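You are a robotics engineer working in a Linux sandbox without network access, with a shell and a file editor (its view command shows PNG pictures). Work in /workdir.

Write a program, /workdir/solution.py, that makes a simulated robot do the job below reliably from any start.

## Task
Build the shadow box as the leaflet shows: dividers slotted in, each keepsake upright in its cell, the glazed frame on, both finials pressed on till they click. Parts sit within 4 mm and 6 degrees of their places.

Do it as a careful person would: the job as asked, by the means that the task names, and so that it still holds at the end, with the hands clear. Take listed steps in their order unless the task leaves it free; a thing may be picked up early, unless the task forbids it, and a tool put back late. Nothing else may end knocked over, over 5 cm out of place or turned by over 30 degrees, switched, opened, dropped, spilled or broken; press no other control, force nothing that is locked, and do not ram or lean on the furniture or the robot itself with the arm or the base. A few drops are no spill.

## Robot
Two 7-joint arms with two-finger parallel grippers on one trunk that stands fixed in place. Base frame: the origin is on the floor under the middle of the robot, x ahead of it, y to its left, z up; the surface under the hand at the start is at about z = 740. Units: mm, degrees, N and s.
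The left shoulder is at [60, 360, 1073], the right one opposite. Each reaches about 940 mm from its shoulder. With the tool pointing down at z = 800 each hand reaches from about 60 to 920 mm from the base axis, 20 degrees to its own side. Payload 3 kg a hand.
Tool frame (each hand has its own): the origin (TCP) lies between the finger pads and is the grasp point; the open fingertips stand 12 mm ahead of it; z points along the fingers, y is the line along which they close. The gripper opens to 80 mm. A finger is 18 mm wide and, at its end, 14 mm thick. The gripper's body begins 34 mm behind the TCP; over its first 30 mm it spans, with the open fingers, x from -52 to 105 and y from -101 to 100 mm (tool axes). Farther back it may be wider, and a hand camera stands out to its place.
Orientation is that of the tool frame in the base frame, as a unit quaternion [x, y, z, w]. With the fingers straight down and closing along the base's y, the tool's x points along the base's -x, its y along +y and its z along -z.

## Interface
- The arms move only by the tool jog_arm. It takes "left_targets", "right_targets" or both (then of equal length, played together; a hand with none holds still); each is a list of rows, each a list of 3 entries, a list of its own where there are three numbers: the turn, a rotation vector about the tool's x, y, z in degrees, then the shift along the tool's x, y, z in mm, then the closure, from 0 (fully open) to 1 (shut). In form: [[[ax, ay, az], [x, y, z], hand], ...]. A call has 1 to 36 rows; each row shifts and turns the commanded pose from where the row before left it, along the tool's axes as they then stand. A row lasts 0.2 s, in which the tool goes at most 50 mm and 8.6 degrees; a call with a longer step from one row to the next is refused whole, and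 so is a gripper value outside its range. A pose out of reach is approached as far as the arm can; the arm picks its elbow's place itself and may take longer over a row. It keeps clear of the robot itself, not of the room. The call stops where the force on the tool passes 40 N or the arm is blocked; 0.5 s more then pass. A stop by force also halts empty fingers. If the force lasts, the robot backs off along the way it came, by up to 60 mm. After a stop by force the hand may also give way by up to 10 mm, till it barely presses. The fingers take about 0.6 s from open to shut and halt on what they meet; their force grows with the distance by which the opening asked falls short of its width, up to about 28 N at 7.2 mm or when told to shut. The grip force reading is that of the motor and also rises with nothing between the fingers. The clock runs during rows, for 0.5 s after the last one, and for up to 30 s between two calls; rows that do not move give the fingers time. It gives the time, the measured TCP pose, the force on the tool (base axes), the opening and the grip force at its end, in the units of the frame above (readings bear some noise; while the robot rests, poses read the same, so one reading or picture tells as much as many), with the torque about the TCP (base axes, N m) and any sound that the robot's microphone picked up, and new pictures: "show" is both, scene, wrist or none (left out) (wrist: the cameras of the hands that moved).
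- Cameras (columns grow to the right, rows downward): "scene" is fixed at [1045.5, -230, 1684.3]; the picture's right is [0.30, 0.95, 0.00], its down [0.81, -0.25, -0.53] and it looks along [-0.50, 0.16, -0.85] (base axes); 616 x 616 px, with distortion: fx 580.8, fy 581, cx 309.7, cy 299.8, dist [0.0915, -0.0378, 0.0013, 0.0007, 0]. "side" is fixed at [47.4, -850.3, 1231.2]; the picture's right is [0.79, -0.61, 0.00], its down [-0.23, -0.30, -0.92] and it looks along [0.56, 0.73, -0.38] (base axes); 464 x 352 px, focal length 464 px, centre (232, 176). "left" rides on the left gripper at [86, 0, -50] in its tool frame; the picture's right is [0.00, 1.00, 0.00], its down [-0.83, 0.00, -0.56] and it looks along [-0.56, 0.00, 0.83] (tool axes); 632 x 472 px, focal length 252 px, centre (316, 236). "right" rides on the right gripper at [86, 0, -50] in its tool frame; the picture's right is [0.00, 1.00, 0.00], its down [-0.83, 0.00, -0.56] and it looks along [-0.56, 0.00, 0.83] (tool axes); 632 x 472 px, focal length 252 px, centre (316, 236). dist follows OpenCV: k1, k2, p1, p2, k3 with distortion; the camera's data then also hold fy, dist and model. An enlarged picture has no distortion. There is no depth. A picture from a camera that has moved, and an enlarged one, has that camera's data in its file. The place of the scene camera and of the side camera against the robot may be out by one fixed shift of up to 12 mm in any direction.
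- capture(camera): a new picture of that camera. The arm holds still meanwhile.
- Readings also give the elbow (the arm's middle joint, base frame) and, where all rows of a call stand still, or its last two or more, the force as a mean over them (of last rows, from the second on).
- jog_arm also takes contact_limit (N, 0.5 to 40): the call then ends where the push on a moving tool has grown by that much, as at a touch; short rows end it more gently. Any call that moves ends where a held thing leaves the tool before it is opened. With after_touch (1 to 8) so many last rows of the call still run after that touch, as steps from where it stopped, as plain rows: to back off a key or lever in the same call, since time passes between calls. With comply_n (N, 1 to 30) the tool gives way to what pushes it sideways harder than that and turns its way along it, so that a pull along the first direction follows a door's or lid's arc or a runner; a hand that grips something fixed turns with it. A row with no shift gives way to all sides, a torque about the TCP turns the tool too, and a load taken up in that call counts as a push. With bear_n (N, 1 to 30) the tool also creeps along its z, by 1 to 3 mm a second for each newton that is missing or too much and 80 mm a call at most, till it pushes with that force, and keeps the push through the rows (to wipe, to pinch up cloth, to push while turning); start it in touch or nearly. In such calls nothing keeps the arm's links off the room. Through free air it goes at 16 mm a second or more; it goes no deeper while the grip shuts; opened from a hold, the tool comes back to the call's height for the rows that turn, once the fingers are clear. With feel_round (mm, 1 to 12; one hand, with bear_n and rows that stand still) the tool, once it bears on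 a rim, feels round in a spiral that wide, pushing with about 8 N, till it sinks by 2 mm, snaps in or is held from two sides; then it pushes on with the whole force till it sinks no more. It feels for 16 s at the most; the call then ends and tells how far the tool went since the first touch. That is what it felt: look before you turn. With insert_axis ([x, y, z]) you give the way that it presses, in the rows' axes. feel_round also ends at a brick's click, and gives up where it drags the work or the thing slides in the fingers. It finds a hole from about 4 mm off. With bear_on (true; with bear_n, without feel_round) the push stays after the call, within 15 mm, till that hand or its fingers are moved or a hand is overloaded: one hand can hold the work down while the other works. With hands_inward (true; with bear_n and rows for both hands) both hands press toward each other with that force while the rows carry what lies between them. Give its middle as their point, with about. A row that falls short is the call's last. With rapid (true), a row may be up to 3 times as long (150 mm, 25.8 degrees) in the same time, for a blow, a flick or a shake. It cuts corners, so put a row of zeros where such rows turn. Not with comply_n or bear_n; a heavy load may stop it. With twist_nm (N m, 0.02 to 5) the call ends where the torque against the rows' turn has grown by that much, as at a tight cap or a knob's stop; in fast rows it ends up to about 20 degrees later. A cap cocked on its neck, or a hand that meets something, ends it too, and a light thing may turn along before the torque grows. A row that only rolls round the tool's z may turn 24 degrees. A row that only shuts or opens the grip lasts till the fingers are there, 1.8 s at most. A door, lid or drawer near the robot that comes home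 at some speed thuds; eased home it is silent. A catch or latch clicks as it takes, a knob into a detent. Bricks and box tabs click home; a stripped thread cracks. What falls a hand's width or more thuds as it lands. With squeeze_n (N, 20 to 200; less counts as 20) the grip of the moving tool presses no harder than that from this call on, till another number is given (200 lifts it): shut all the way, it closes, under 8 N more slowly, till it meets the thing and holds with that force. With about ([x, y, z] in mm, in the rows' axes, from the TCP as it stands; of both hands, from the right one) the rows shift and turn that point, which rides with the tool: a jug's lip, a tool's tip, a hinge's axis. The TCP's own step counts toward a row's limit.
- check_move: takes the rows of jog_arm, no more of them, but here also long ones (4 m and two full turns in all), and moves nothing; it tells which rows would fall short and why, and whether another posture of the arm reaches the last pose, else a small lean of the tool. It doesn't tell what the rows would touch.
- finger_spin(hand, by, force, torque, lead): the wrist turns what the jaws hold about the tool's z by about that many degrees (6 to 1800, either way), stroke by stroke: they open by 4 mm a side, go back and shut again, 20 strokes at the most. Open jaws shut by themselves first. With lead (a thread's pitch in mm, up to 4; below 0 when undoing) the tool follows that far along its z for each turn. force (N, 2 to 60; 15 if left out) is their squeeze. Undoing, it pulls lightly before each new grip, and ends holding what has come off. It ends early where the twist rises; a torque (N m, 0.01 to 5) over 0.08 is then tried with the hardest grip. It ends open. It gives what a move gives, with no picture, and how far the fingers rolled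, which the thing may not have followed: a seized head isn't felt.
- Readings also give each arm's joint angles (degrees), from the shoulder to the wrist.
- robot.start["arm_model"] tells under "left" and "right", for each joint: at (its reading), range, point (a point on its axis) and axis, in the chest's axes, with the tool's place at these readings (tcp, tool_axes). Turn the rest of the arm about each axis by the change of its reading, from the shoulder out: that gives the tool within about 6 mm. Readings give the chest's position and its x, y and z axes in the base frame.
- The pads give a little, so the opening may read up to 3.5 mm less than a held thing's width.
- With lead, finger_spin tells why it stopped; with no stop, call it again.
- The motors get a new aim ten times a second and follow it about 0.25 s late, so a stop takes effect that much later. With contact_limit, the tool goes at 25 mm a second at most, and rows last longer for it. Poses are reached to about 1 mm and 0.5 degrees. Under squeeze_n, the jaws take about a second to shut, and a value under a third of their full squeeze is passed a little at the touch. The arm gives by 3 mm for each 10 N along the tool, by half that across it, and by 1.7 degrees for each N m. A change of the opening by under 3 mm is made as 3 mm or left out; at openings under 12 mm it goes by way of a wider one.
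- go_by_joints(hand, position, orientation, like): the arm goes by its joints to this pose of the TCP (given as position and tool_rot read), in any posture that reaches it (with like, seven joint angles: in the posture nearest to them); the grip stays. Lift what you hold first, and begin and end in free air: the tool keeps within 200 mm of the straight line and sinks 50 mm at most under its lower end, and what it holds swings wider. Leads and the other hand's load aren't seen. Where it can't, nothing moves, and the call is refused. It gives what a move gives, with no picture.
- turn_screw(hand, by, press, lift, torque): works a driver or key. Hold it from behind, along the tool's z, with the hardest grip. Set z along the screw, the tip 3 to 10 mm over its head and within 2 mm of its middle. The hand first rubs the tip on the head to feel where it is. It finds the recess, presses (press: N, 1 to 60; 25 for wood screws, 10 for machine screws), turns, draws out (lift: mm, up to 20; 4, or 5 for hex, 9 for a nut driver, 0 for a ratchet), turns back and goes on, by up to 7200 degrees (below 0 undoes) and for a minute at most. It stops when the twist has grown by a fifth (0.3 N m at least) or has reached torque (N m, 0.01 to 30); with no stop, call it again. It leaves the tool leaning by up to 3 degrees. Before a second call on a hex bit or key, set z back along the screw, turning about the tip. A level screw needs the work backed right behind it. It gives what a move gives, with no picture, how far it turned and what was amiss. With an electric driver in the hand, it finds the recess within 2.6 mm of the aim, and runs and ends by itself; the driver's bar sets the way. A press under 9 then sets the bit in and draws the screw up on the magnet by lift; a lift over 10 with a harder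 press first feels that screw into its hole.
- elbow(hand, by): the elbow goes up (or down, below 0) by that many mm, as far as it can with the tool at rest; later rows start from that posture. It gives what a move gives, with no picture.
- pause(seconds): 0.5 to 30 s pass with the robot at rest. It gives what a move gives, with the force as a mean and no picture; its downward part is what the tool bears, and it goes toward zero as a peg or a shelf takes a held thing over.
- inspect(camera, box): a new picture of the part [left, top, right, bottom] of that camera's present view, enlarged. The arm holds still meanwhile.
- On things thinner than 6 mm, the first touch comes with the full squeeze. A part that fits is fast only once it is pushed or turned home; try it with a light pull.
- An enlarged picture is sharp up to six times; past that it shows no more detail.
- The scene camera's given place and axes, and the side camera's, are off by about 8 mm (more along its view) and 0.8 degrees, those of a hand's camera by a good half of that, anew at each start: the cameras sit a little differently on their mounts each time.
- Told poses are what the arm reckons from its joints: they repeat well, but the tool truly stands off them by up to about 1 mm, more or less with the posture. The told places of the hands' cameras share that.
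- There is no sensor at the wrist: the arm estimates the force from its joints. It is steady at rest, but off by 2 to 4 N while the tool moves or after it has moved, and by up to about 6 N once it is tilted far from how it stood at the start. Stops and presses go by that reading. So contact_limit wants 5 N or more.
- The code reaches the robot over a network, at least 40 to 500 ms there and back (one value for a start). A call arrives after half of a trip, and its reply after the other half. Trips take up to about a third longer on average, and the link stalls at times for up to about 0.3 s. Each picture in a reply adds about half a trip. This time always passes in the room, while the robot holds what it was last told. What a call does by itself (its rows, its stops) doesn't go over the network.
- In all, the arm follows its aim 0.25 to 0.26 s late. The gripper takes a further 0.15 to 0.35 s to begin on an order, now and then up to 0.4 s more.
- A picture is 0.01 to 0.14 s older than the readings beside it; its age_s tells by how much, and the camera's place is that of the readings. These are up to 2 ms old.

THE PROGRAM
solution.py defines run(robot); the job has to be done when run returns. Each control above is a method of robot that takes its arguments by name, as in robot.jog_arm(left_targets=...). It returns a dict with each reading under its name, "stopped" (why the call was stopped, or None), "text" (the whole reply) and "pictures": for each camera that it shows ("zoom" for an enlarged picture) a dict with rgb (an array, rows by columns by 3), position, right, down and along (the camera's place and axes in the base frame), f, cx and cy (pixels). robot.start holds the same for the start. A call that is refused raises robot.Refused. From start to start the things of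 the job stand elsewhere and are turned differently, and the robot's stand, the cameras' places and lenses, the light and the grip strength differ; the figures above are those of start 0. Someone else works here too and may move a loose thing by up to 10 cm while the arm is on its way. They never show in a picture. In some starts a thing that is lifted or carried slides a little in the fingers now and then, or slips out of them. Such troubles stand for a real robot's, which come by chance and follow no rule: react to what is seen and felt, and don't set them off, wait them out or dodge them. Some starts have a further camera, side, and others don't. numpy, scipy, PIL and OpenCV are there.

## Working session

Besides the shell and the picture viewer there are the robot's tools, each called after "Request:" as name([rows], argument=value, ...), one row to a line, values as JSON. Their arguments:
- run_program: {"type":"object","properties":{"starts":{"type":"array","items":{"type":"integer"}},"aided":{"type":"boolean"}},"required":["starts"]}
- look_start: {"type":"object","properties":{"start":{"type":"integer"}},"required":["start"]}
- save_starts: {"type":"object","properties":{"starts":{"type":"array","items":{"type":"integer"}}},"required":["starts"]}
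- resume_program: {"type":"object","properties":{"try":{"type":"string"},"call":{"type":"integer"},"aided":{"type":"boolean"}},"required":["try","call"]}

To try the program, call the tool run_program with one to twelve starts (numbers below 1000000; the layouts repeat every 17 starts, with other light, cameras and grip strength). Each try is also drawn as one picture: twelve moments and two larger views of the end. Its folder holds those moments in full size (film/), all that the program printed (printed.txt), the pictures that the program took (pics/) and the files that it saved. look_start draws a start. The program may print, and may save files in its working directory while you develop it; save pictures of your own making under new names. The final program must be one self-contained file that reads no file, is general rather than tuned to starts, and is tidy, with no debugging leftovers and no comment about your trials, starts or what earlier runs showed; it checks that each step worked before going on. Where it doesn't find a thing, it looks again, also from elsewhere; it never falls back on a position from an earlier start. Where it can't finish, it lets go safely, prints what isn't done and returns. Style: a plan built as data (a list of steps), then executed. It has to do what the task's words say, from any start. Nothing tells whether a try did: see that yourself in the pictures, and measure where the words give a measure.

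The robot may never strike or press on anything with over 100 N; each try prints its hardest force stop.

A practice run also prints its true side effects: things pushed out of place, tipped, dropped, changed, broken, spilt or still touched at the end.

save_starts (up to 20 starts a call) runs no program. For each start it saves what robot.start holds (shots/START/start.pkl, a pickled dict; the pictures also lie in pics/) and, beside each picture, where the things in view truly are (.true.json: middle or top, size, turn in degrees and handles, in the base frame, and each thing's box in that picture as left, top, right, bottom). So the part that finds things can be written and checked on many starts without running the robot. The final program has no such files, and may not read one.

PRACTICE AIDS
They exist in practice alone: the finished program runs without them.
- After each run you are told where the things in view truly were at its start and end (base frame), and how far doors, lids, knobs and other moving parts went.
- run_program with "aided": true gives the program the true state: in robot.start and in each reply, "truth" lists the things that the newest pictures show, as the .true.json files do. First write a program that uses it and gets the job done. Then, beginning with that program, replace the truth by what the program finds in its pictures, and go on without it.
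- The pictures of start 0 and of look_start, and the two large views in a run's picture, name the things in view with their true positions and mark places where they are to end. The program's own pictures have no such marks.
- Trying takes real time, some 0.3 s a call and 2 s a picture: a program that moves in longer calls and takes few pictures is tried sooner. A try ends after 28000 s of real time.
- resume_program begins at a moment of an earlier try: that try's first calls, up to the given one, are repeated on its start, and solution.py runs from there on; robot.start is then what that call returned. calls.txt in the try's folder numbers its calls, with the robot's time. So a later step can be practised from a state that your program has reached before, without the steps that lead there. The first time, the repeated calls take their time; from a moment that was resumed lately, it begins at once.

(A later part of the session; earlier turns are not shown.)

```bash
cd /workdir && ls && wc -l src/* && cat dev/mk.py && cat dev/lg.sh
```

```text
dev
pics
runs
shots
solution.py
src
start0
truth_all.txt
view
   16 src/p0_head.py
   83 src/p1_geometry.py
  253 src/p2_things.py
  180 src/p3_vision.py
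  125 src/p4_round.py
   87 src/p5_search.py
  145 src/p6_arm.py
  318 src/p7_scene.py
  359 src/p8_looking.py
  395 src/p9_build.py
 1961 total
"""mk.py [final] | [run:first:last[:call] ...]: assemble solution.py"""
import sys, glob, pickle, re
import numpy as np
s = ''.join(open(n).read() for n in sorted(glob.glob('/workdir/src/p*.py')))
if sys.argv[1:] != ['final']:
    d = open('/workdir/dev/log.py').read(); R = []
    for spec in sys.argv[1:]:
        run, first, last, *call = spec.split(':'); first, last = int(first), int(last)
        states = pickle.load(open(f'/workdir/runs/{run}/log.pkl', 'rb'))['states']; n, st = states[first]; n = int(call[0]) if call else n
        line = [l for l in open(f'/workdir/runs/{run}/calls.txt') if re.match(rf'\s*{n}\b', l)][0]; print(run, 'resume at call', n, '|', line.strip()[:70])
        R.append((np.array([float(re.findall(r'\d+\.\d+', line)[0])]), first, last, n, st, states.get(13, (0, st))[1]['things'][15][0]))
    if R: d = d.replace('#RESUME#', f'RESUME = {pickle.dumps(R)!r}')
    s += d
open('/workdir/solution.py', 'w').write(s); compile(s, 'solution.py', 'exec')
#!/bin/bash
# lg.sh run from to [width]
awk -F'[][]' -v a=$2 -v b=$3 '$2>=a && $2<=b' /workdir/runs/$1/log.txt | sed "s/{'contact_limit': 7}/CL/; s/true tilt/tt/; s/stopped in row [0-9]* ([a-z]* hand)//; s/TOUCH.*\"/TOUCH/" | tr -s ' ' | cut -c1-${4:-190}
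```

```bash
cd /workdir && cat src/p9*
```

```text
# ---------------------------------------------------------------- building

ATTEMPTS = 12   # moves and checks that one step may take
AMENDMENTS = 4  # times that keepsakes are put right again
TOUCH = 7       # N at which a hand that feels its way stops
GIVE = 2.2      # by how much arm and pads yield before a thing slides


class Builder(Surveyor):
    """Carries out the steps. Each action moves the work on by one stage and tells if it is done."""

    def __init__(self, robot):
        super().__init__(robot)
        self.todo, self.amendments = list(PLAN), 0

    def build(self):
        self.get_bearings()
        while self.todo:
            self.carry_out(self.todo[0])
            done = self.todo.pop(0)
            if any(step.action == 'lay_on' for step in (done, *self.todo[:1])):
                self.amend()

    def carry_out(self, step):
        scene = self.scene
        goal = (scene.case.pose @ step.place).p
        free = [part for part in scene.parts if part.kind is step.kind and not part.place]
        thing = min(free, key=lambda part: np.linalg.norm(part.middle - goal) if part.pose else np.inf)
        reason, setbacks = 'it did not come to rest in its place', 0
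        for attempt in range(ATTEMPTS):
            try:
                if attempt and not self.covered():
                    self.examine(scene.landmark)
                self.examine(thing, 40 * (setbacks % 3))
                if getattr(self, step.action)(thing, step.place):
                    if step in PLAN:
                        thing.pose, thing.place = scene.case.pose @ step.place, step.place
                    return
            except Setback as setback:
                reason, setbacks = str(setback), setbacks + 1
                self.let_go()
                thing.astray = True
        raise Setback(reason)

    def amend(self):
        """Just before and after the frame goes on: add the steps that bring shifted keepsakes back."""
        scene, frame = self.scene, self.scene.frame
        self.examine(scene.landmark)
        cells = [(step, part) for step, part in zip(PLAN, scene.parts) if step.action == 'stand_in']
        shifts = np.array([self.shift_of(part, scene.landmark.views) for _, part in cells])
        if frame.place:     # a small shift of them all is the frame's play on its pegs
            shifts -= np.clip(np.median(shifts, 0), -1.2, 1.2)
        strays = [(step, part) for (step, part), shift in zip(cells, shifts) if np.linalg.norm(shift) > 3
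                  and not (self.look_closely(part, 0) and self.stands(part, step.place, 3))]
        if not strays or self.amendments == AMENDMENTS:
            return
        self.amendments += 1
        steps = [step for step, _ in strays]
        for _, part in strays:
            part.place = None
        if frame.place:
            frame.place, home = None, scene.case.pose.inverse @ frame.home
            steps = [Step('take_off', FRAME, *home.p.round(), home.yaw), *steps, PLAN[scene.parts.index(frame)]]
        self.todo[:0] = steps

    def covered(self):
        """Whether the case lies under a frame that is not yet known to be seated."""
        case, frame = self.scene.case, self.scene.frame
        return frame.pose and not frame.place and np.linalg.norm(frame.pose.p - case.pose.p) < 80

    # ------------------------------------------------------------ the leaflet's actions

    def slot_in(self, divider, place):
        """Being longer than the hollow, a divider stands on the floor only if it is in its slots."""
        aside, above = self.misplacement(divider, place)
        if aside < 6 and above < 2.5:
            return True
        self.transfer(divider, place)
        return False

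    def stand_in(self, keepsake, place):
        if self.stands(keepsake, place, 2.5):
            return True
        if self.stands(keepsake, place, 18) and not self.plan(keepsake, place):
            self.slide(keepsake, (self.scene.case.pose @ place).p)
        else:
            self.transfer(keepsake, place)
        return False

    def lay_on(self, frame, place):
        """Only with both pegs through its holes does the frame lie flat on the rim."""
        aside, above = self.misplacement(frame, place)
        if aside > 10 or above > 2.5:
            self.transfer(frame, place)
            return False
        goal = self.scene.case.pose @ place
        frame.place = place
        self.scene.update(frame, Pose.level(*frame.pose.p[:2], goal.p[2], wrapped(frame.pose.yaw, goal.yaw, 180)))
        return True

    def take_off(self, frame, place):
        if not self.covered():
            return True
        self.transfer(frame, place)
        return False

    def press_on(self, finial, place):
        aside, above = self.misplacement(finial, place)
        if aside > 6 or above > 4:
            self.transfer(finial, place)
            return False
        if not finial.clicked:
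            arm = self.touch_top(finial, (self.scene.case.pose @ place).p)
            clicks = arm.clicks
            for force in (20, 26, 30):
                if arm.clicks == clicks:
                    arm.move(arm.aim, rest=10, bear_n=force)
            self.back_off(arm)
            finial.clicked, finial.presses = arm.clicks > clicks, finial.presses + 1
        if not finial.clicked and finial.presses == 3:
            print('A finial is on its peg and pressed hard, but no click was heard.')
            return True
        return finial.clicked

    def stands(self, keepsake, place, tolerance):
        aside, above = self.misplacement(keepsake, place)
        return aside < tolerance and above < 3 and keepsake.pose.tilt < 12

    def misplacement(self, thing, place):
        """By how much the thing is beside and above its place."""
        goal, kind = self.scene.case.pose @ place, thing.kind
        points = kind.hull if kind.solids else kind.middle[None]
        offsets = min(((thing.pose @ symmetry)(points) - goal(points) for symmetry in kind.turns),
                      key=np.linalg.norm)
        return np.linalg.norm(offsets[:, :2], axis=1).max(), np.abs(offsets[:, 2]).max()

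    # ------------------------------------------------------------ from one place to another

    def feasible(self, transfer):
        """Whether the arms can follow the whole way."""
        arm = transfer.arm
        self.make_way_for(arm)
        way = [*self.way(arm, transfer.approach), transfer.pick, *self.way(arm, transfer.put, transfer.pick)]
        return arm.can_follow(way) and (not transfer.handed or self.feasible(transfer.handed))

    def choose(self, transfers):
        return next(filter(self.feasible, transfers[:30]), None)

    def plan(self, thing, place):
        """A transfer that takes the thing straight to its place, if there is one."""
        kind, planner = thing.kind, Planner(self.scene, thing)
        goals = [(0, self.scene.case.pose @ place @ symmetry) for symmetry in kind.turns]
        if isinstance(kind, Box):
            return (self.choose(planner.best(self.arms, kind.grips, goals))
                    or self.choose(planner.relays(self.arms, goals)))
        if thing.pose.tilt < 45:
            return self.choose(planner.best(self.arms, kind.grips, goals, range(0, 28, 2)))
        return None

    def detours(self, thing, near):
        """Lists of transfers, the most useful first, that set the thing on the mat as nearly upright as can be."""
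        kind, tilt, planner = thing.kind, thing.pose.tilt, Planner(self.scene, thing)
        if tilt < 45:
            yield planner.best(self.arms, kind.grips, planner.resting(near, [0]))
        if isinstance(kind, Round):
            if tilt > 125:
                yield planner.relays(self.arms, planner.resting(near, [0]))
            if tilt > 45:
                yield planner.best(self.arms, kind.turning_grips, planner.resting(thing.middle, range(-110, 111, 10)),
                                   range(0, 9, 2))
            yield planner.best(self.arms, planner.pinches(), planner.resting(thing.middle, [tilt]))

    def transfer(self, thing, place):
        """Bring the thing to its place, or else to a spot from where that can be done."""
        case, transfer = self.scene.case, self.plan(thing, place)
        if not transfer:
            return self.set_aside(thing, (case.pose @ place).p * (1, 0.5, 1) - X * 150)
        arm = transfer.arm
        in_case = case.pose.inverse @ transfer.put @ transfer.grip.pose.inverse
        if not self.covered():
            # The same hand, turned the same way, shares its errors between looking and placing.
            self.look_closely(self.scene.landmark, arm.attitude(transfer.put)[3], [arm])
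        self.pick_up(thing, transfer)
        self.carry(arm, case.pose @ in_case)
        if thing.kind is not FRAME:
            self.check_case(arm)
        clicks = arm.clicks
        self.set_down(arm, case.pose @ in_case, transfer.drop)
        thing.clicked = arm.clicks > clicks

    def set_aside(self, thing, near):
        transfer = next(filter(None, map(self.choose, self.detours(thing, near))), None)
        if not transfer:
            raise Setback(f'no hand can get at the {thing.kind.name}')
        goal = transfer.put @ transfer.grip.pose.inverse
        self.pick_up(thing, transfer)
        self.carry(transfer.arm, goal)
        self.set_down(transfer.arm, goal, transfer.drop)

    # ------------------------------------------------------------ taking

    def align(self, arm, goal):
        """Go to the goal, and again till the arm also reads that it is there."""
        for _ in range(4):
            error = arm.measured.inverse @ goal
            if np.linalg.norm(error(SPHERE * 50) - SPHERE * 50, axis=1).max() < 0.6:
                break
            if arm.aim is goal:
                arm.aim = arm.measured
            self.go(arm, goal, rest=3)
        arm.aim = goal

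    @staticmethod
    def feel(arm, goal):
        """Go gently to the goal or till a touch; gives how far off the goal still is."""
        arm.move(goal, pace=3, contact_limit=TOUCH)
        return np.linalg.norm(arm.measured.p - goal.p)

    @staticmethod
    def back_off(arm):
        arm.move(arm.aim.shifted(Z * 35), pace=10, rest=2)
        arm.aim = arm.measured

    def pick_up(self, thing, transfer):
        if transfer.handed:
            return self.take_over(thing, transfer)
        arm = transfer.arm
        arm.width = transfer.opening
        self.travel(arm, transfer.approach)
        self.align(arm, arm.aim)
        self.check_unmoved(thing, arm)
        self.seize(thing, transfer)
        thing.home = thing.home or thing.pose
        self.go(arm, arm.aim.shifted(Z * 20), pace=8)

    def take_over(self, thing, transfer):
        """The other hand picks the thing up and holds it out; this one takes it from there."""
        giver, arm = transfer.handed.arm, transfer.arm
        self.pick_up(thing, transfer.handed)
        self.carry(giver, transfer.pick @ transfer.grip.pose.inverse)
        self.align(giver, giver.aim)
        arm.width = transfer.opening
        try:
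            self.cross(arm, transfer.approach)
            self.align(arm, transfer.pick @ Pose(-Z * 35))
            self.seize(thing, transfer)
        except Setback:
            arm.move(transfer.approach)
            self.park(arm)
            raise
        arm.load.origin, giver.load = transfer.put, None
        giver.grip(transfer.handed.grip.width + 15)
        self.go(giver, giver.aim @ Pose(-Z * 90), pace=15)

    def seize(self, thing, transfer):
        """Feel the way to the pick and close the fingers."""
        arm, grip, name = transfer.arm, transfer.grip, thing.kind.name
        if all(self.feel(arm, transfer.pick) > 3.5 for _ in range(2)):
            raise Setback(f'the fingers met something on their way to the {name}')
        arm.grip(0)
        if abs(arm.opening - grip.width) > min(10 if grip.improvised else 3.5, grip.width / 2):
            arm.grip(transfer.opening)
            raise Setback(f'the fingers missed the {name}')
        short = transfer.pick.inverse(arm.measured.p) * (1, 0, 1)
        arm.load = Load(thing, (grip.pose @ Pose(short)).inverse, arm.measured, arm.opening)

    def check_unmoved(self, thing, arm):
        kind = thing.kind
        if isinstance(kind, Round):
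            shift = self.shift_of(thing, [arm.look(thing.middle + SPHERE * 34)])
        elif thing.pose.tilt > 15:
            return
        else:
            pose, quality = fit_edges(kind, thing.pose, [arm.look()], 5, (2, 2, 0.01, 0.01, 0.01, 1))
            shift = pose.p - thing.pose.p if quality > 0.2 else np.inf
        if np.linalg.norm(shift) > 4:
            raise Setback(f'the {kind.name} has been moved')

    # ------------------------------------------------------------ setting down

    def carry(self, arm, goal):
        """Bring the held thing high over this pose."""
        self.travel(arm, self.aloft(arm, goal @ arm.load.pose.inverse), pace=30, spin=6)
        self.check_hold(arm)

    @staticmethod
    def check_hold(arm):
        if not arm.holds():
            raise Setback(f'the {arm.load.thing.kind.name} slipped')

    def check_case(self, arm):
        landmark = self.scene.landmark
        pose, quality = fit_edges(landmark.kind, landmark.pose, [arm.look()], 5, (2, 2, 1, 0.01, 0.01, 0.7))
        if quality < 0.2 or np.linalg.norm(pose.p - landmark.pose.p) > 4:
            raise Setback('the case has been moved')

    def set_down(self, arm, goal, drop):
        """Lower the held thing to this pose and let go."""
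        thing = arm.load.thing
        seated = self.lower(arm, goal @ arm.load.pose.inverse, drop)
        self.check_hold(arm)
        if not seated:
            raise Setback(f'the {thing.kind.name} would not go down')
        self.release(arm, arm.opening + Planner.RELEASE)
        thing.pose = thing.pose.shifted(-Z * drop)

    def lower(self, arm, put, drop=0):
        """Lower the loaded hand to this pose, feeling for the way where it is stopped; tells if it got there."""
        kind = arm.load.thing.kind
        slack = 12 if isinstance(kind, Round) and kind is not FINIAL else 5
        arm.move(self.aloft(arm, put))
        self.align(arm, put.shifted(Z * {FRAME: 22, FINIAL: 11}.get(kind, 31 - drop)))
        for height in kind.catches:
            self.sway_past(arm, put.shifted(Z * height), 1.6)
        for sway in (1.6, 2.8):
            if self.feel(arm, put.shifted(-Z)) < slack:
                return True
            self.sway_past(arm, put.at_height(arm.measured.p[2]), sway)
        return self.feel(arm, put.shifted(-Z)) < slack

    @staticmethod
    def sway_past(arm, pose, sway):
        """Sink slowly past this pose, swaying every way, so that edges find their slots and holes their pegs."""
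        strokes = [pose.shifted(turn(Z * 150 * count) @ X * sway + Z * up)
                   for count, up in enumerate(np.linspace(2.5, -2.5, 31))]
        arm.move(pose.shifted(Z * 2.5), *strokes, pose.shifted(-Z * 2.5), pace=sway, contact_limit=12)

    def release(self, arm, opening):
        load, arm.load = arm.load, None
        load.thing.pose, load.thing.astray = arm.measured @ load.pose, False
        arm.grip(opening)
        self.back_off(arm)

    def let_go(self):
        """Put back what a hand still holds, and lift the hands clear."""
        for arm in self.arms:
            if arm.holds():
                arm.move(*self.way(arm, arm.load.origin)[:2], pace=30)
                self.lower(arm, arm.load.origin)
                self.release(arm, arm.opening + 8)
            elif arm.load:
                lost = arm.measured @ arm.load.pose
                arm.load.thing.pose, arm.load = Pose.level(*lost.p[:2], MAT_Z, lost.yaw), None
            arm.move(self.aloft(arm, arm.aim))

    # ------------------------------------------------------------ with shut fingers

    def touch_top(self, thing, foot):
        """Put shut fingers on top of a round thing whose foot is there; gives the arm."""
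        thing.pose = Pose(foot)
        planner = Planner(self.scene, thing)
        grips = [Round.grip(thing.kind.height + 0.3 * abs(lean) + 1, 0, lean, 0, abs(lean)) for lean in (0, 12, -12)]
        transfer = self.choose(planner.best(self.arms, grips, [(0, thing.pose @ t) for t in thing.kind.turns]))
        if not transfer:
            raise Setback(f'no hand can get at the {thing.kind.name}')
        arm = transfer.arm
        arm.width = 0
        self.travel(arm, transfer.put.shifted(Z * 6))
        self.align(arm, arm.aim)
        if not arm.move(arm.aim.shifted(-Z * 14), pace=1.5, contact_limit=5):
            raise Setback(f'the {thing.kind.name} was not felt')
        return arm

    def slide(self, thing, goal):
        """Push a keepsake along the floor of its cell; one too low for that is dragged by a finger on its top."""
        way, planner = (goal - thing.pose.p) * (1, 1, 0), Planner(self.scene, thing)
        along_wall = max((axis * (axis @ way) for axis in self.scene.case.pose.R.T), key=np.linalg.norm)
        if shove := self.choose(planner.shoves(self.arms, way) + planner.shoves(self.arms, along_wall)):
            arm = shove.arm
            arm.width = 0
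            self.travel(arm, shove.approach)
            self.align(arm, arm.aim)
            self.feel(arm, shove.pick)
            arm.move(shove.put, pace=1, rest=2, contact_limit=12)
        else:
            arm = self.touch_top(thing, thing.pose.p)
            arm.move(arm.aim, arm.aim, arm.aim.shifted(way + unit(way) * GIVE), pace=1, rest=2, bear_n=6)
        thing.pose = Pose(goal)
        self.back_off(arm)


def run(robot):
    builder = Builder(robot)
    try:
        builder.build()
    except (Setback, robot.Refused) as trouble:
        print(f'Stopped: {trouble}. Not done:', '; '.join(map(str, builder.todo)))
    try:
        builder.let_go()
        for arm in builder.arms:
            builder.park(arm)
    except (Setback, robot.Refused) as trouble:
        print(f'The hands are not parked: {trouble}.')
```

```bash
cd /workdir && cat src/p6* src/p7*
```

```text
# ---------------------------------------------------------------- the arms

SHOULDER = np.array([60.0, 360.0, 0.0])     # the left one, from the chest
UPPER_ARM, FOREARM, STRETCHED = 326.6, 392.7, 719.0
PLAIN_POSTURE = [0, 5, 0, 120, 0, 55, 0]
OPEN = 80.0


class Setback(Exception):
    """A step went wrong in a way that another attempt may mend."""


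@dataclass
class Load:
    """What a hand holds: the thing, its pose in the tool's axes, and the tool and opening when taken."""

    thing: object
    pose: Pose
    origin: Pose
    opening: float


class Arm:
    """One arm: where it is aimed, what it reads, what it holds and how its camera sits."""

    def __init__(self, robot, name):
        self.robot, self.name = robot, name
        self.side = 1 if name == 'left' else -1
        self.shoulder = robot.start['chest position'] + SHOULDER * (1, self.side, 1)
        self.mount, self.white_balance = Pose(), np.ones(3, np.float32)
        self.load, self.clicks, self.stuck = None, 0, False
        self.read(robot.start)
        self.aim, self.width = self.measured, OPEN
        self.first_view = View(robot.start['pictures'][name], self)
        self.lens = self.measured.inverse @ self.first_view.told

    def read(self, reply):
        *axis, cosine = reply[f'{self.name}_tool_rot']
        angle = 2 * math.degrees(math.atan2(np.linalg.norm(axis), cosine))
        self.measured = Pose(reply[f'{self.name}_position'], turn(unit(axis) * angle))
        self.opening = reply[f'{self.name}_gripper_width']
        self.elbow, self.joints = np.array(reply[f'{self.name}_elbow']), reply[f'{self.name}_joint angles']
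        self.clicks += any(sound in str(reply.get('heard')) for sound in ('snap', 'click'))
        return reply

    def holds(self):
        return self.load is not None and self.opening > max(self.load.opening - 3, self.load.opening / 2)

    def load_hulls(self):
        """The convex parts of what it holds, in the base frame."""
        if not self.load:
            return []
        kind = self.load.thing.kind
        return [(self.measured @ self.load.pose)(part) for part in kind.solids or [kind.points]]

    def attitude(self, pose):
        """The swing of the fingers from straight down, and the hand's yaw within its wrist's range."""
        tip = swing(-Z, pose.R[:, 2])
        yaw = Pose(R=turn(-tip) @ pose.R @ pointing_down()).yaw
        return np.array([*tip, wrapped(yaw, -80 * self.side)])

    def wrist(self, pose):
        """The way from the shoulder to the wrist."""
        fingers = pose.R[:, 2]
        flange = pose.p - 207 * fingers - self.shoulder
        return flange - 88 * unit(flange - fingers * (flange @ fingers))

    def reaches(self, pose, margin=11):
        """Whether the pose lies within the arm's reach."""
        turned = abs(self.attitude(pose)[3] + 80 * self.side)
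        return 228 < np.linalg.norm(self.wrist(pose)) < STRETCHED - margin and turned < 150

    def bend(self, pose):
        """By how much the fingers point below the forearm's line while the elbow is up."""
        wrist = self.wrist(pose)
        span = np.linalg.norm(wrist)
        cosine = min(1, (FOREARM ** 2 + span ** 2 - UPPER_ARM ** 2) / (2 * FOREARM * span))
        below = turn(unit(np.cross(Z, wrist)) * (math.degrees(math.acos(cosine)) + 102)) @ wrist
        return 90 - angle_between(pose.R[:, 2], below)

    def raise_elbow(self):
        """Bring back an elbow that has swung sideways, unless that would flip the wrist over."""
        swung = abs(self.joints[2]) > 35 or (self.elbow - self.shoulder)[1] * self.side > 45
        if swung and self.bend(self.aim) > 10:
            self.read(self.robot.elbow(hand=self.name, by=250))

    @property
    def wound_up(self):
        """Whether a move has fallen short, or the shoulder or the wrist has turned half round."""
        return self.stuck or max(abs(self.joints[2]), abs(self.joints[4])) > 90

    def unwind(self):
        """Go by the joints from high over the table to a plain posture, if there is a way."""
        with contextlib.suppress(self.robot.Refused):
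            self.read(self.robot.go_by_joints(hand=self.name, position=[600, 300 * self.side, 1000],
                                              orientation=[0, 1, 0, 0], like=PLAIN_POSTURE))
        self.aim, self.stuck = self.measured, False

    def rows(self, way, pace=45.0, spin=8.0):
        """Rows that lead from the present aim through these poses."""
        rows, last = [], self.aim
        for goal in way:
            start, first, change = last, self.attitude(last), self.attitude(goal) - self.attitude(last)
            count = math.ceil(max(np.linalg.norm(goal.p - start.p) / pace, np.linalg.norm(change) / spin, 0.01))
            for share in np.arange(1, count + 1) / count:
                *tip, yaw = first + change * share
                pose = Pose(start.p + (goal.p - start.p) * share, turn(tip) @ pointing_down(yaw))
                step, last = last.inverse @ pose, pose
                rows.append([np.degrees(cv2.Rodrigues(step.R)[0].ravel()).tolist(), step.p.tolist(),
                             1 - float(self.width) / OPEN])
        return rows

    def can_follow(self, way):
        reply = self.robot.check_move(**{f'{self.name}_targets': self.rows(way, 400, 45)})
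        return f'{self.name} hand would fall short' not in reply

    def move(self, *way, pace=45.0, spin=8.0, rest=0, **options):
        """Go through these poses and stay for `rest` rows; gives the reason if the move ended early."""
        rows = self.rows([*way, *way[-1:] * rest], pace, spin)
        for first in range(0, len(rows), 36):
            reply = self.read(self.robot.jog_arm(**{f'{self.name}_targets': rows[first:first + 36]}, **options))
            stop = reply['stopped']
            if 'out of reach' in reply['text']:
                stop, self.stuck = f'the {self.name} hand fell short', True
            if stop:
                break
        self.aim = self.measured if stop or 'bear_n' in options else way[-1]
        return stop

    def grip(self, width):
        self.width = width
        self.move(self.aim, rest=2)

    def look(self, points=None):
        """A view from the hand's camera, enlarged to these points if any are given."""
        if points is None:
            return View(self.robot.capture(camera=self.name)['pictures'][self.name], self)
        whole = self.first_view.size
        pixels = np.clip(self.first_view.project(points, self.measured @ self.lens @ self.mount), 0, whole)
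        size = whole * np.clip((np.ptp(pixels, axis=0) / whole).max(), 1 / 6, 1)
        low = np.clip((pixels.min(0) + pixels.max(0) - size) / 2, 0, whole - size)
        box = [int(edge) for edge in (*low, *(low + size))]
        return View(self.robot.inspect(camera=self.name, box=box)['pictures']['zoom'], self)


# ---------------------------------------------------------------- what stands where


@dataclass(eq=False)
class Thing:
    kind: object
    pose: Pose = None       # None while its whereabouts are unknown
    place: Pose = None      # in the case's axes, once it is built in
    home: Pose = None       # where it was first taken from
    views: tuple = ()       # in which it was last seen from close by
    astray: bool = False    # it may have fallen or been knocked
    clicked: bool = False
    presses: int = 0

    @property
    def middle(self):
        return self.pose(self.kind.middle)


BODY = np.array([((-26, -101, -110), (26, 101, -36)), ((-52, -45, -110), (0, 45, -43)),
                 ((0, -45, -110), (98, 45, -50)), ((-55, -55, -260), (55, 55, -110))], float)


def hand_outline(opening):
    """The corners of the fingertips, palm, camera and wrist, in tool axes."""
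    tips = corners(9 * SIDES, np.outer(SIDES, (opening / 2, opening / 2 + 13.6)).ravel(), (FINGERTIP,))
    return np.vstack([tips, *(corners(*box.T) for box in BODY)])


def hand_distance(opening, points):
    """The least distance of the hand from these points in tool axes; below zero if one lies in it."""
    x, y, z = np.abs(points[:, 0]), np.abs(points[:, 1]) - opening / 2, points[:, 2]
    thickness = 13.6 + 0.62 * np.clip(-3.5 - z, 0, 40)
    fingers = np.stack([x - 9, np.maximum(-y, y - thickness), z - FINGERTIP], 1)
    beyond = np.vstack([fingers[None], np.maximum(BODY[:, None, 0] - points, points - BODY[:, None, 1])])
    outside = np.sqrt((np.maximum(beyond, 0) ** 2).sum(2))
    return np.where(outside > 0, outside, beyond.max(2)).min(initial=50.0)


class Scene:
    """The mat and the things on and round it, as far as they have been seen."""

    def __init__(self):
        self.mat = None
        self.case, self.rack = Thing(CASE), Thing(RACK)
        self.parts = [Thing(step.kind) for step in PLAN]
        self.frame = next(part for part in self.parts if part.kind is FRAME)

    @property
    def landmark(self):
        """What tells where the case is: the frame, once that is on."""
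        return self.frame if self.frame.place else self.case

    def known(self, but=None):
        return [t for t in (self.case, self.rack, *self.parts) if t.pose is not None and t is not but]

    def obstacles(self, but=None):
        rim = self.mat(MAT.points) if self.mat else np.zeros((0, 3))
        return np.vstack([rim, *(thing.pose(thing.kind.points) for thing in self.known(but))])

    def hiding(self, thing, eye):
        """The walls and bars that stand between the eye and the thing, and a divider's twin."""
        hulls = []
        for other in self.known(thing):
            if other.kind is thing.kind and isinstance(other.kind, Divider):
                hulls.append(other.pose(other.kind.hull + np.sign(other.kind.hull - other.kind.middle)))
            middle, seen_from = other.pose.inverse([thing.middle, eye])
            for solid in other.kind.solids:
                nearest = np.clip(middle, solid.min(0), solid.max(0))
                if (seen_from - nearest) @ (nearest - middle) > 0:
                    hulls.append(other.pose(solid))
        return hulls

    def update(self, thing, pose):
        """Note a thing's pose; the landmark takes the case and all that is built into it along."""
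        thing.pose = pose
        if thing is self.landmark:
            self.case.pose = pose @ (thing.place or Pose()).inverse
            for part in self.parts:
                if part.place:
                    part.pose = self.case.pose @ part.place

    def masks(self, sought=None, look_inside=False):
        """Convex bodies round the known things, where a search need not look; the glass is a place to look."""
        bodies = []
        for thing in self.known(sought):
            kind = thing.kind
            parts = [kind.hull if kind.solids else kind.points]
            if kind in (CASE, FRAME):
                parts = kind.solids if look_inside or self.frame.place else parts
            elif look_inside if kind is RACK else self.under_glass(thing):
                continue
            bodies += [thing.pose(part + 4 * np.sign(part - part.mean(0))) for part in parts]
        return bodies

    def under_glass(self, thing):
        return bool(self.frame.place and thing.place and thing.place.p[2] < CASE.height)

    def ground(self, points):
        """The height of the table, the mat, the case's floor or the frame's glass at these points."""
        heights = TABLE_Z
        for pose, half, top in ((self.mat, MAT.half + 1, MAT.height), (self.case.pose, CASE.inside[:2], FLOOR),
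                                (self.frame.pose, FRAME.inside[:2], GLASS)):
            if pose:
                spots = pose.inverse(points * (1, 1, 0) + Z * pose.p[2]) * (1, 1, 0)
                heights = np.where((np.abs(spots[..., :2]) < half).all(-1), pose(spots + Z * top)[..., 2], heights)
        return heights

    def rest_height(self, kind, pose):
        """The height at which a box of this kind rests, if nothing is amiss, where this pose is."""
        if self.case.pose and (np.abs(self.case.pose.inverse(pose.p)[:2]) < CASE.half).all():
            return MAT_Z + next((step.z for step in PLAN if step.kind is kind), 0)
        return RACK_Z if isinstance(kind, Divider) else MAT_Z

    def could_rest(self, thing, pose):
        """Whether a round thing can lie so: not within a wall or bar, and on the ground unless on a box."""
        if self.under_glass(thing):
            return True
        points, on_a_box = pose(thing.kind.points), False
        for other in self.known(thing):
            if isinstance(other.kind, Box):
                middle = other.pose.inverse(pose(thing.kind.middle))
                on_a_box |= (np.abs(middle[:2]) < other.kind.half + thing.kind.radius).all()
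                if other.kind.inside and any((np.abs(middle - solid.mean(0)) < np.ptp(solid, axis=0) / 2 + 2).all()
                                             for solid in other.kind.solids):
                    return False
        ground = self.ground(points)
        return ground.min() - 5 < points[:, 2].min() < ground.max() + (60 if on_a_box else 5)

    def astride(self, kind, pose, shift=0):
        """The pose of a round thing that stands here, or so much farther out, over the mat's edge; else None."""
        spot = self.mat.inverse(pose.p)
        beyond = np.abs(spot[:2]) - MAT.half
        if not 0.5 < beyond.max() + shift < kind.foot - 1:
            return None
        outward = self.mat.R[:, beyond.argmax()] * np.sign(spot[beyond.argmax()])
        sine = MAT.height / (1.08 * (beyond.max() + shift) + kind.foot)
        axis = outward * sine + Z * math.sqrt(1 - sine ** 2)
        foot = pose.at_height(TABLE_Z + kind.foot * sine).p + outward * shift
        return kind.lying(foot + axis * kind.height / 2, axis)

    def room(self, tool, opening, obstacles):
        """How far the hand stays from the obstacles, the table, the leaflet and the table's ends."""
        outline = tool(hand_outline(opening))
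        left, near, up = self.mat.inverse(outline).T
        leaflet = np.where(np.abs(left) < 250, MAT.half[1] + 8 + 0.55 * up + near, np.inf)
        least = min((outline[:, 2] - self.ground(outline)).min(), leaflet.min(), 580 - np.abs(left).max())
        if least < 0:
            return least
        points = tool.inverse(obstacles)
        close = (np.abs(points) < (17, 70, 20)).all(1) | (points[:, 2] < -20)
        return min(least, hand_distance(opening, points[close]))

    def free_spots(self, thing, near):
        """A few roomy spots on the mat, the nearer to a point the better."""
        grid = corners(range(-340, 341, 20), range(-90, 131, 20), (MAT.height,))
        spots = self.mat(grid)
        gaps = np.array([np.linalg.norm(self.obstacles(thing)[:, :2] - spot[:2], axis=1).min() for spot in spots])
        for other in self.known(thing):
            if other.kind.solids:
                gaps[(np.abs(other.pose.inverse(spots)[:, :2]) < other.kind.half).all(1)] = 0
        roomy = gaps > np.linalg.norm(thing.kind.points[:, :2], axis=1).max() + 16
        merit = np.where(roomy, np.minimum(gaps, 70) - 0.2 * np.linalg.norm(spots - near, axis=1), -np.inf)
        chosen = []
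        while len(chosen) < 6 and np.isfinite(merit.max()):
            chosen.append(spots[merit.argmax()])
            merit[np.linalg.norm(spots - chosen[-1], axis=1) < 60] = -np.inf
        return chosen


# ---------------------------------------------------------------- choosing grips


@dataclass
class Transfer:
    """A way to take a thing and set it down elsewhere."""

    cost: float
    arm: Arm
    grip: Grip
    opening: float      # on the way to the thing
    approach: Pose      # of the tool, with the fingertips just clear of the thing
    pick: Pose          # of the tool
    put: Pose           # of the tool
    drop: float = 0     # how far the thing falls because the fingers can't follow it down
    handed: object = None   # the transfer by which the other hand brings it to the pick


class Planner:
    """Weighs the grips of one thing against the arms' reach and the room for the hand."""

    RELEASE = 4.0   # by how much the fingers open to let go
    MEETING = np.array([520.0, -80.0, 960.0])     # where a thing goes from hand to hand

    def __init__(self, scene, thing):
        self.scene, self.thing, self.obstacles = scene, thing, scene.obstacles(thing)

    @staticmethod
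    def strain(arm, tool):
        """The cost of an awkward pose; infinite if it is out of reach or deep in the other arm's half."""
        if tool.R[2, 2] > -0.5 or tool.p[1] * arm.side < -260 or not arm.reaches(tool, 2):
            return np.inf
        *tip, yaw = arm.attitude(tool)
        excesses = ((abs(yaw + 80 * arm.side) - 118) / 3, -tool.p[1] * arm.side / 50, -arm.bend(tool) / 3,
                    np.linalg.norm(arm.wrist(tool)) - STRETCHED + 14)
        return np.linalg.norm(tip) / 12 + abs(yaw) / 50 + np.maximum(excesses, 0).sum()

    def meeting_strain(self, arm, tool):
        """The same where two hands meet: each stays on its own side, and neither points up."""
        if tool.R[2, 2] > 0.2 or (tool(-Z * 100) - self.MEETING)[1] * arm.side < 30 or not arm.reaches(tool):
            return np.inf
        return abs(arm.attitude(tool)[3] + 50 * arm.side) / 5

    def approach(self, pick):
        back = -pick.R[:, 2]
        over = ((self.thing.pose(self.thing.kind.points) - pick.p) @ back).max() + FINGERTIP + 8
        return pick.shifted(back * over)

    def picks(self, arm, grip):
        kind = self.thing.kind
        if hand_distance(grip.width + 4, grip.pose.inverse(kind.points)) < 0:
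            return
        for symmetry in [Pose()] if grip.improvised else kind.turns:
            tool = self.thing.pose @ symmetry @ grip.pose
            strain = self.strain(arm, tool)
            options = []
            for spare in (15, 10, 7, 5) if strain < np.inf else ():
                room = self.scene.room(tool, grip.width + spare, self.obstacles)
                if room > 0.5:
                    options.append((strain + 10 / min(room, 5) + 30 / spare - 4, grip.width + spare))
                if not -5 < room < 4:
                    break
            if options:
                cost, opening = min(options)
                yield cost, tool, opening

    def pinches(self):
        """Grips from above that close on the thing whichever way it lies."""
        pose, grips = self.thing.pose, []
        for yaw, lean, along, depth in itertools.product(range(0, 360, 15), (0, 20, -20), (0, 4, -4), (4, 0)):
            R = pointing_down(yaw, lean)
            tool = Pose(self.thing.middle + R @ (along, 0, depth - FINGERTIP), R)
            x, y, z = tool.inverse(pose(self.thing.kind.points)).T
            between = y[(np.abs(x) < 9) & (z < FINGERTIP - 1)]
            if len(between):
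                centred = pose.inverse @ tool @ Pose(Y * (between.min() + between.max()) / 2)
                grips.append(Grip(centred, np.ptp(between) - 1, np.ptp(between) + abs(along) - depth, True))
        return sorted(grips, key=lambda grip: grip.cost)

    def resting(self, near, tilts):
        """Goals, as (cost, pose), on free spots of the mat with one of these tilts."""
        kind, goals = self.thing.kind, []
        for rank, spot in enumerate(self.scene.free_spots(self.thing, near)):
            for tilt, symmetry in itertools.product(tilts, kind.turns[::2]):
                pose = symmetry @ Pose(R=turn(Y * tilt))
                shift = spot - Z * pose(kind.points)[:, 2].min() - pose(kind.middle) * (1, 1, 0)
                goals.append((2 * rank + abs(tilt), pose.shifted(shift)))
        return goals

    def puts(self, arm, grip, goals, drops):
        for cost, goal in goals:
            tool = goal @ grip.pose
            strain = self.strain(arm, tool)
            for drop in drops if strain < np.inf else ():
                room = self.scene.room(tool.shifted(Z * (drop - 2)), grip.width + self.RELEASE, self.obstacles)
                if room > -0.3 and all(self.scene.room(tool.shifted(Z * (drop + up)), grip.width, self.obstacles) > 1
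                                       for up in (0, 8, 16)):
                    yield cost + strain + 2 * drop + 2 * max(0, 2 - room), tool.shifted(Z * drop), drop
                    break

    def best(self, arms, grips, goals, drops=(0,)):
        """Transfers, cheapest first, to one of the goals, which are given as (cost, pose)."""
        found = []
        for grip, arm in itertools.product(grips, arms):
            if len(found) > 20 and grip.cost > min(transfer.cost for transfer in found):
                break
            picks = sorted(self.picks(arm, grip), key=lambda pick: pick[0])[:3]
            puts = sorted(self.puts(arm, grip, goals, drops), key=lambda put: put[0])[:3] if picks else []
            for (first, pick, opening), (second, put, drop) in itertools.product(picks, puts):
                roll = abs(arm.attitude(put)[3] - arm.attitude(pick)[3])
                cost = grip.cost + first + second + roll / 100 + 2 * (arm is not self.thing.views[0].arm)
                found.append(Transfer(cost, arm, grip, opening, self.approach(pick), pick, put, drop))
        return sorted(found, key=lambda transfer: transfer.cost)

    def shoves(self, arms, way):
        """Transfers, cheapest first, in which shut fingers lean over the thing and push it along from behind."""
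        points, ahead, found = self.thing.pose(self.thing.kind.points), unit(way), []
        for depth, lean in itertools.product((6, 4.5, 3, 2, 1.3), (-20, -30, -40, -50, 20, 30)):
            R = pointing_down(heading(way) + 180 * (lean > 0), lean)
            low_edge = R @ (math.copysign(9, lean), 0, FINGERTIP)
            touching = Pose(self.thing.pose.p + Z * (self.thing.kind.height - depth) - low_edge, R)
            while hand_distance(0, touching.inverse(points)) < 0.3:
                touching = touching.shifted(-ahead * 0.3)
            start, end = touching.shifted(-ahead), touching.shifted(way)
            room = min(self.scene.room(tool, 0, self.obstacles) for tool in (start, end))
            for arm in arms if room > 0.3 else ():
                cost = self.strain(arm, start) + 20 / depth + 4 / min(room, 2)
                found.append(Transfer(cost, arm, None, 0, start.shifted(Z * 15), start, end))
        return sorted((transfer for transfer in found if transfer.cost < np.inf), key=lambda transfer: transfer.cost)

    def relays(self, arms, goals):
        """Transfers, cheapest first, in which the thing is turned over by going from hand to hand."""
        kind, found = self.thing.kind, []
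        offers = [Pose(self.MEETING - R @ kind.middle, R) for R in kind.offers]
        for grips, (giver, taker), offer in itertools.product(kind.relays, (arms, arms[::-1]), offers):
            (giving, taking), (given, taken) = grips, (offer @ grip.pose for grip in grips)
            meeting = self.meeting_strain(giver, given) + self.meeting_strain(taker, taken)
            if meeting == np.inf:
                continue
            picks = sorted(self.picks(giver, giving), key=lambda pick: pick[0])[:2]
            puts = sorted(self.puts(taker, taking, goals, (0,)), key=lambda put: put[0])[:2] if picks else []
            for (first, pick, opening), (second, put, _) in itertools.product(picks, puts):
                handed = Transfer(0, giver, giving, opening, self.approach(pick), pick, given)
                found.append(Transfer(giving.cost + first + meeting + second, taker, taking, taking.width + 26,
                                      taken @ Pose(-Z * 90), taken, put, handed=handed))
        return sorted(found, key=lambda transfer: transfer.cost)
```

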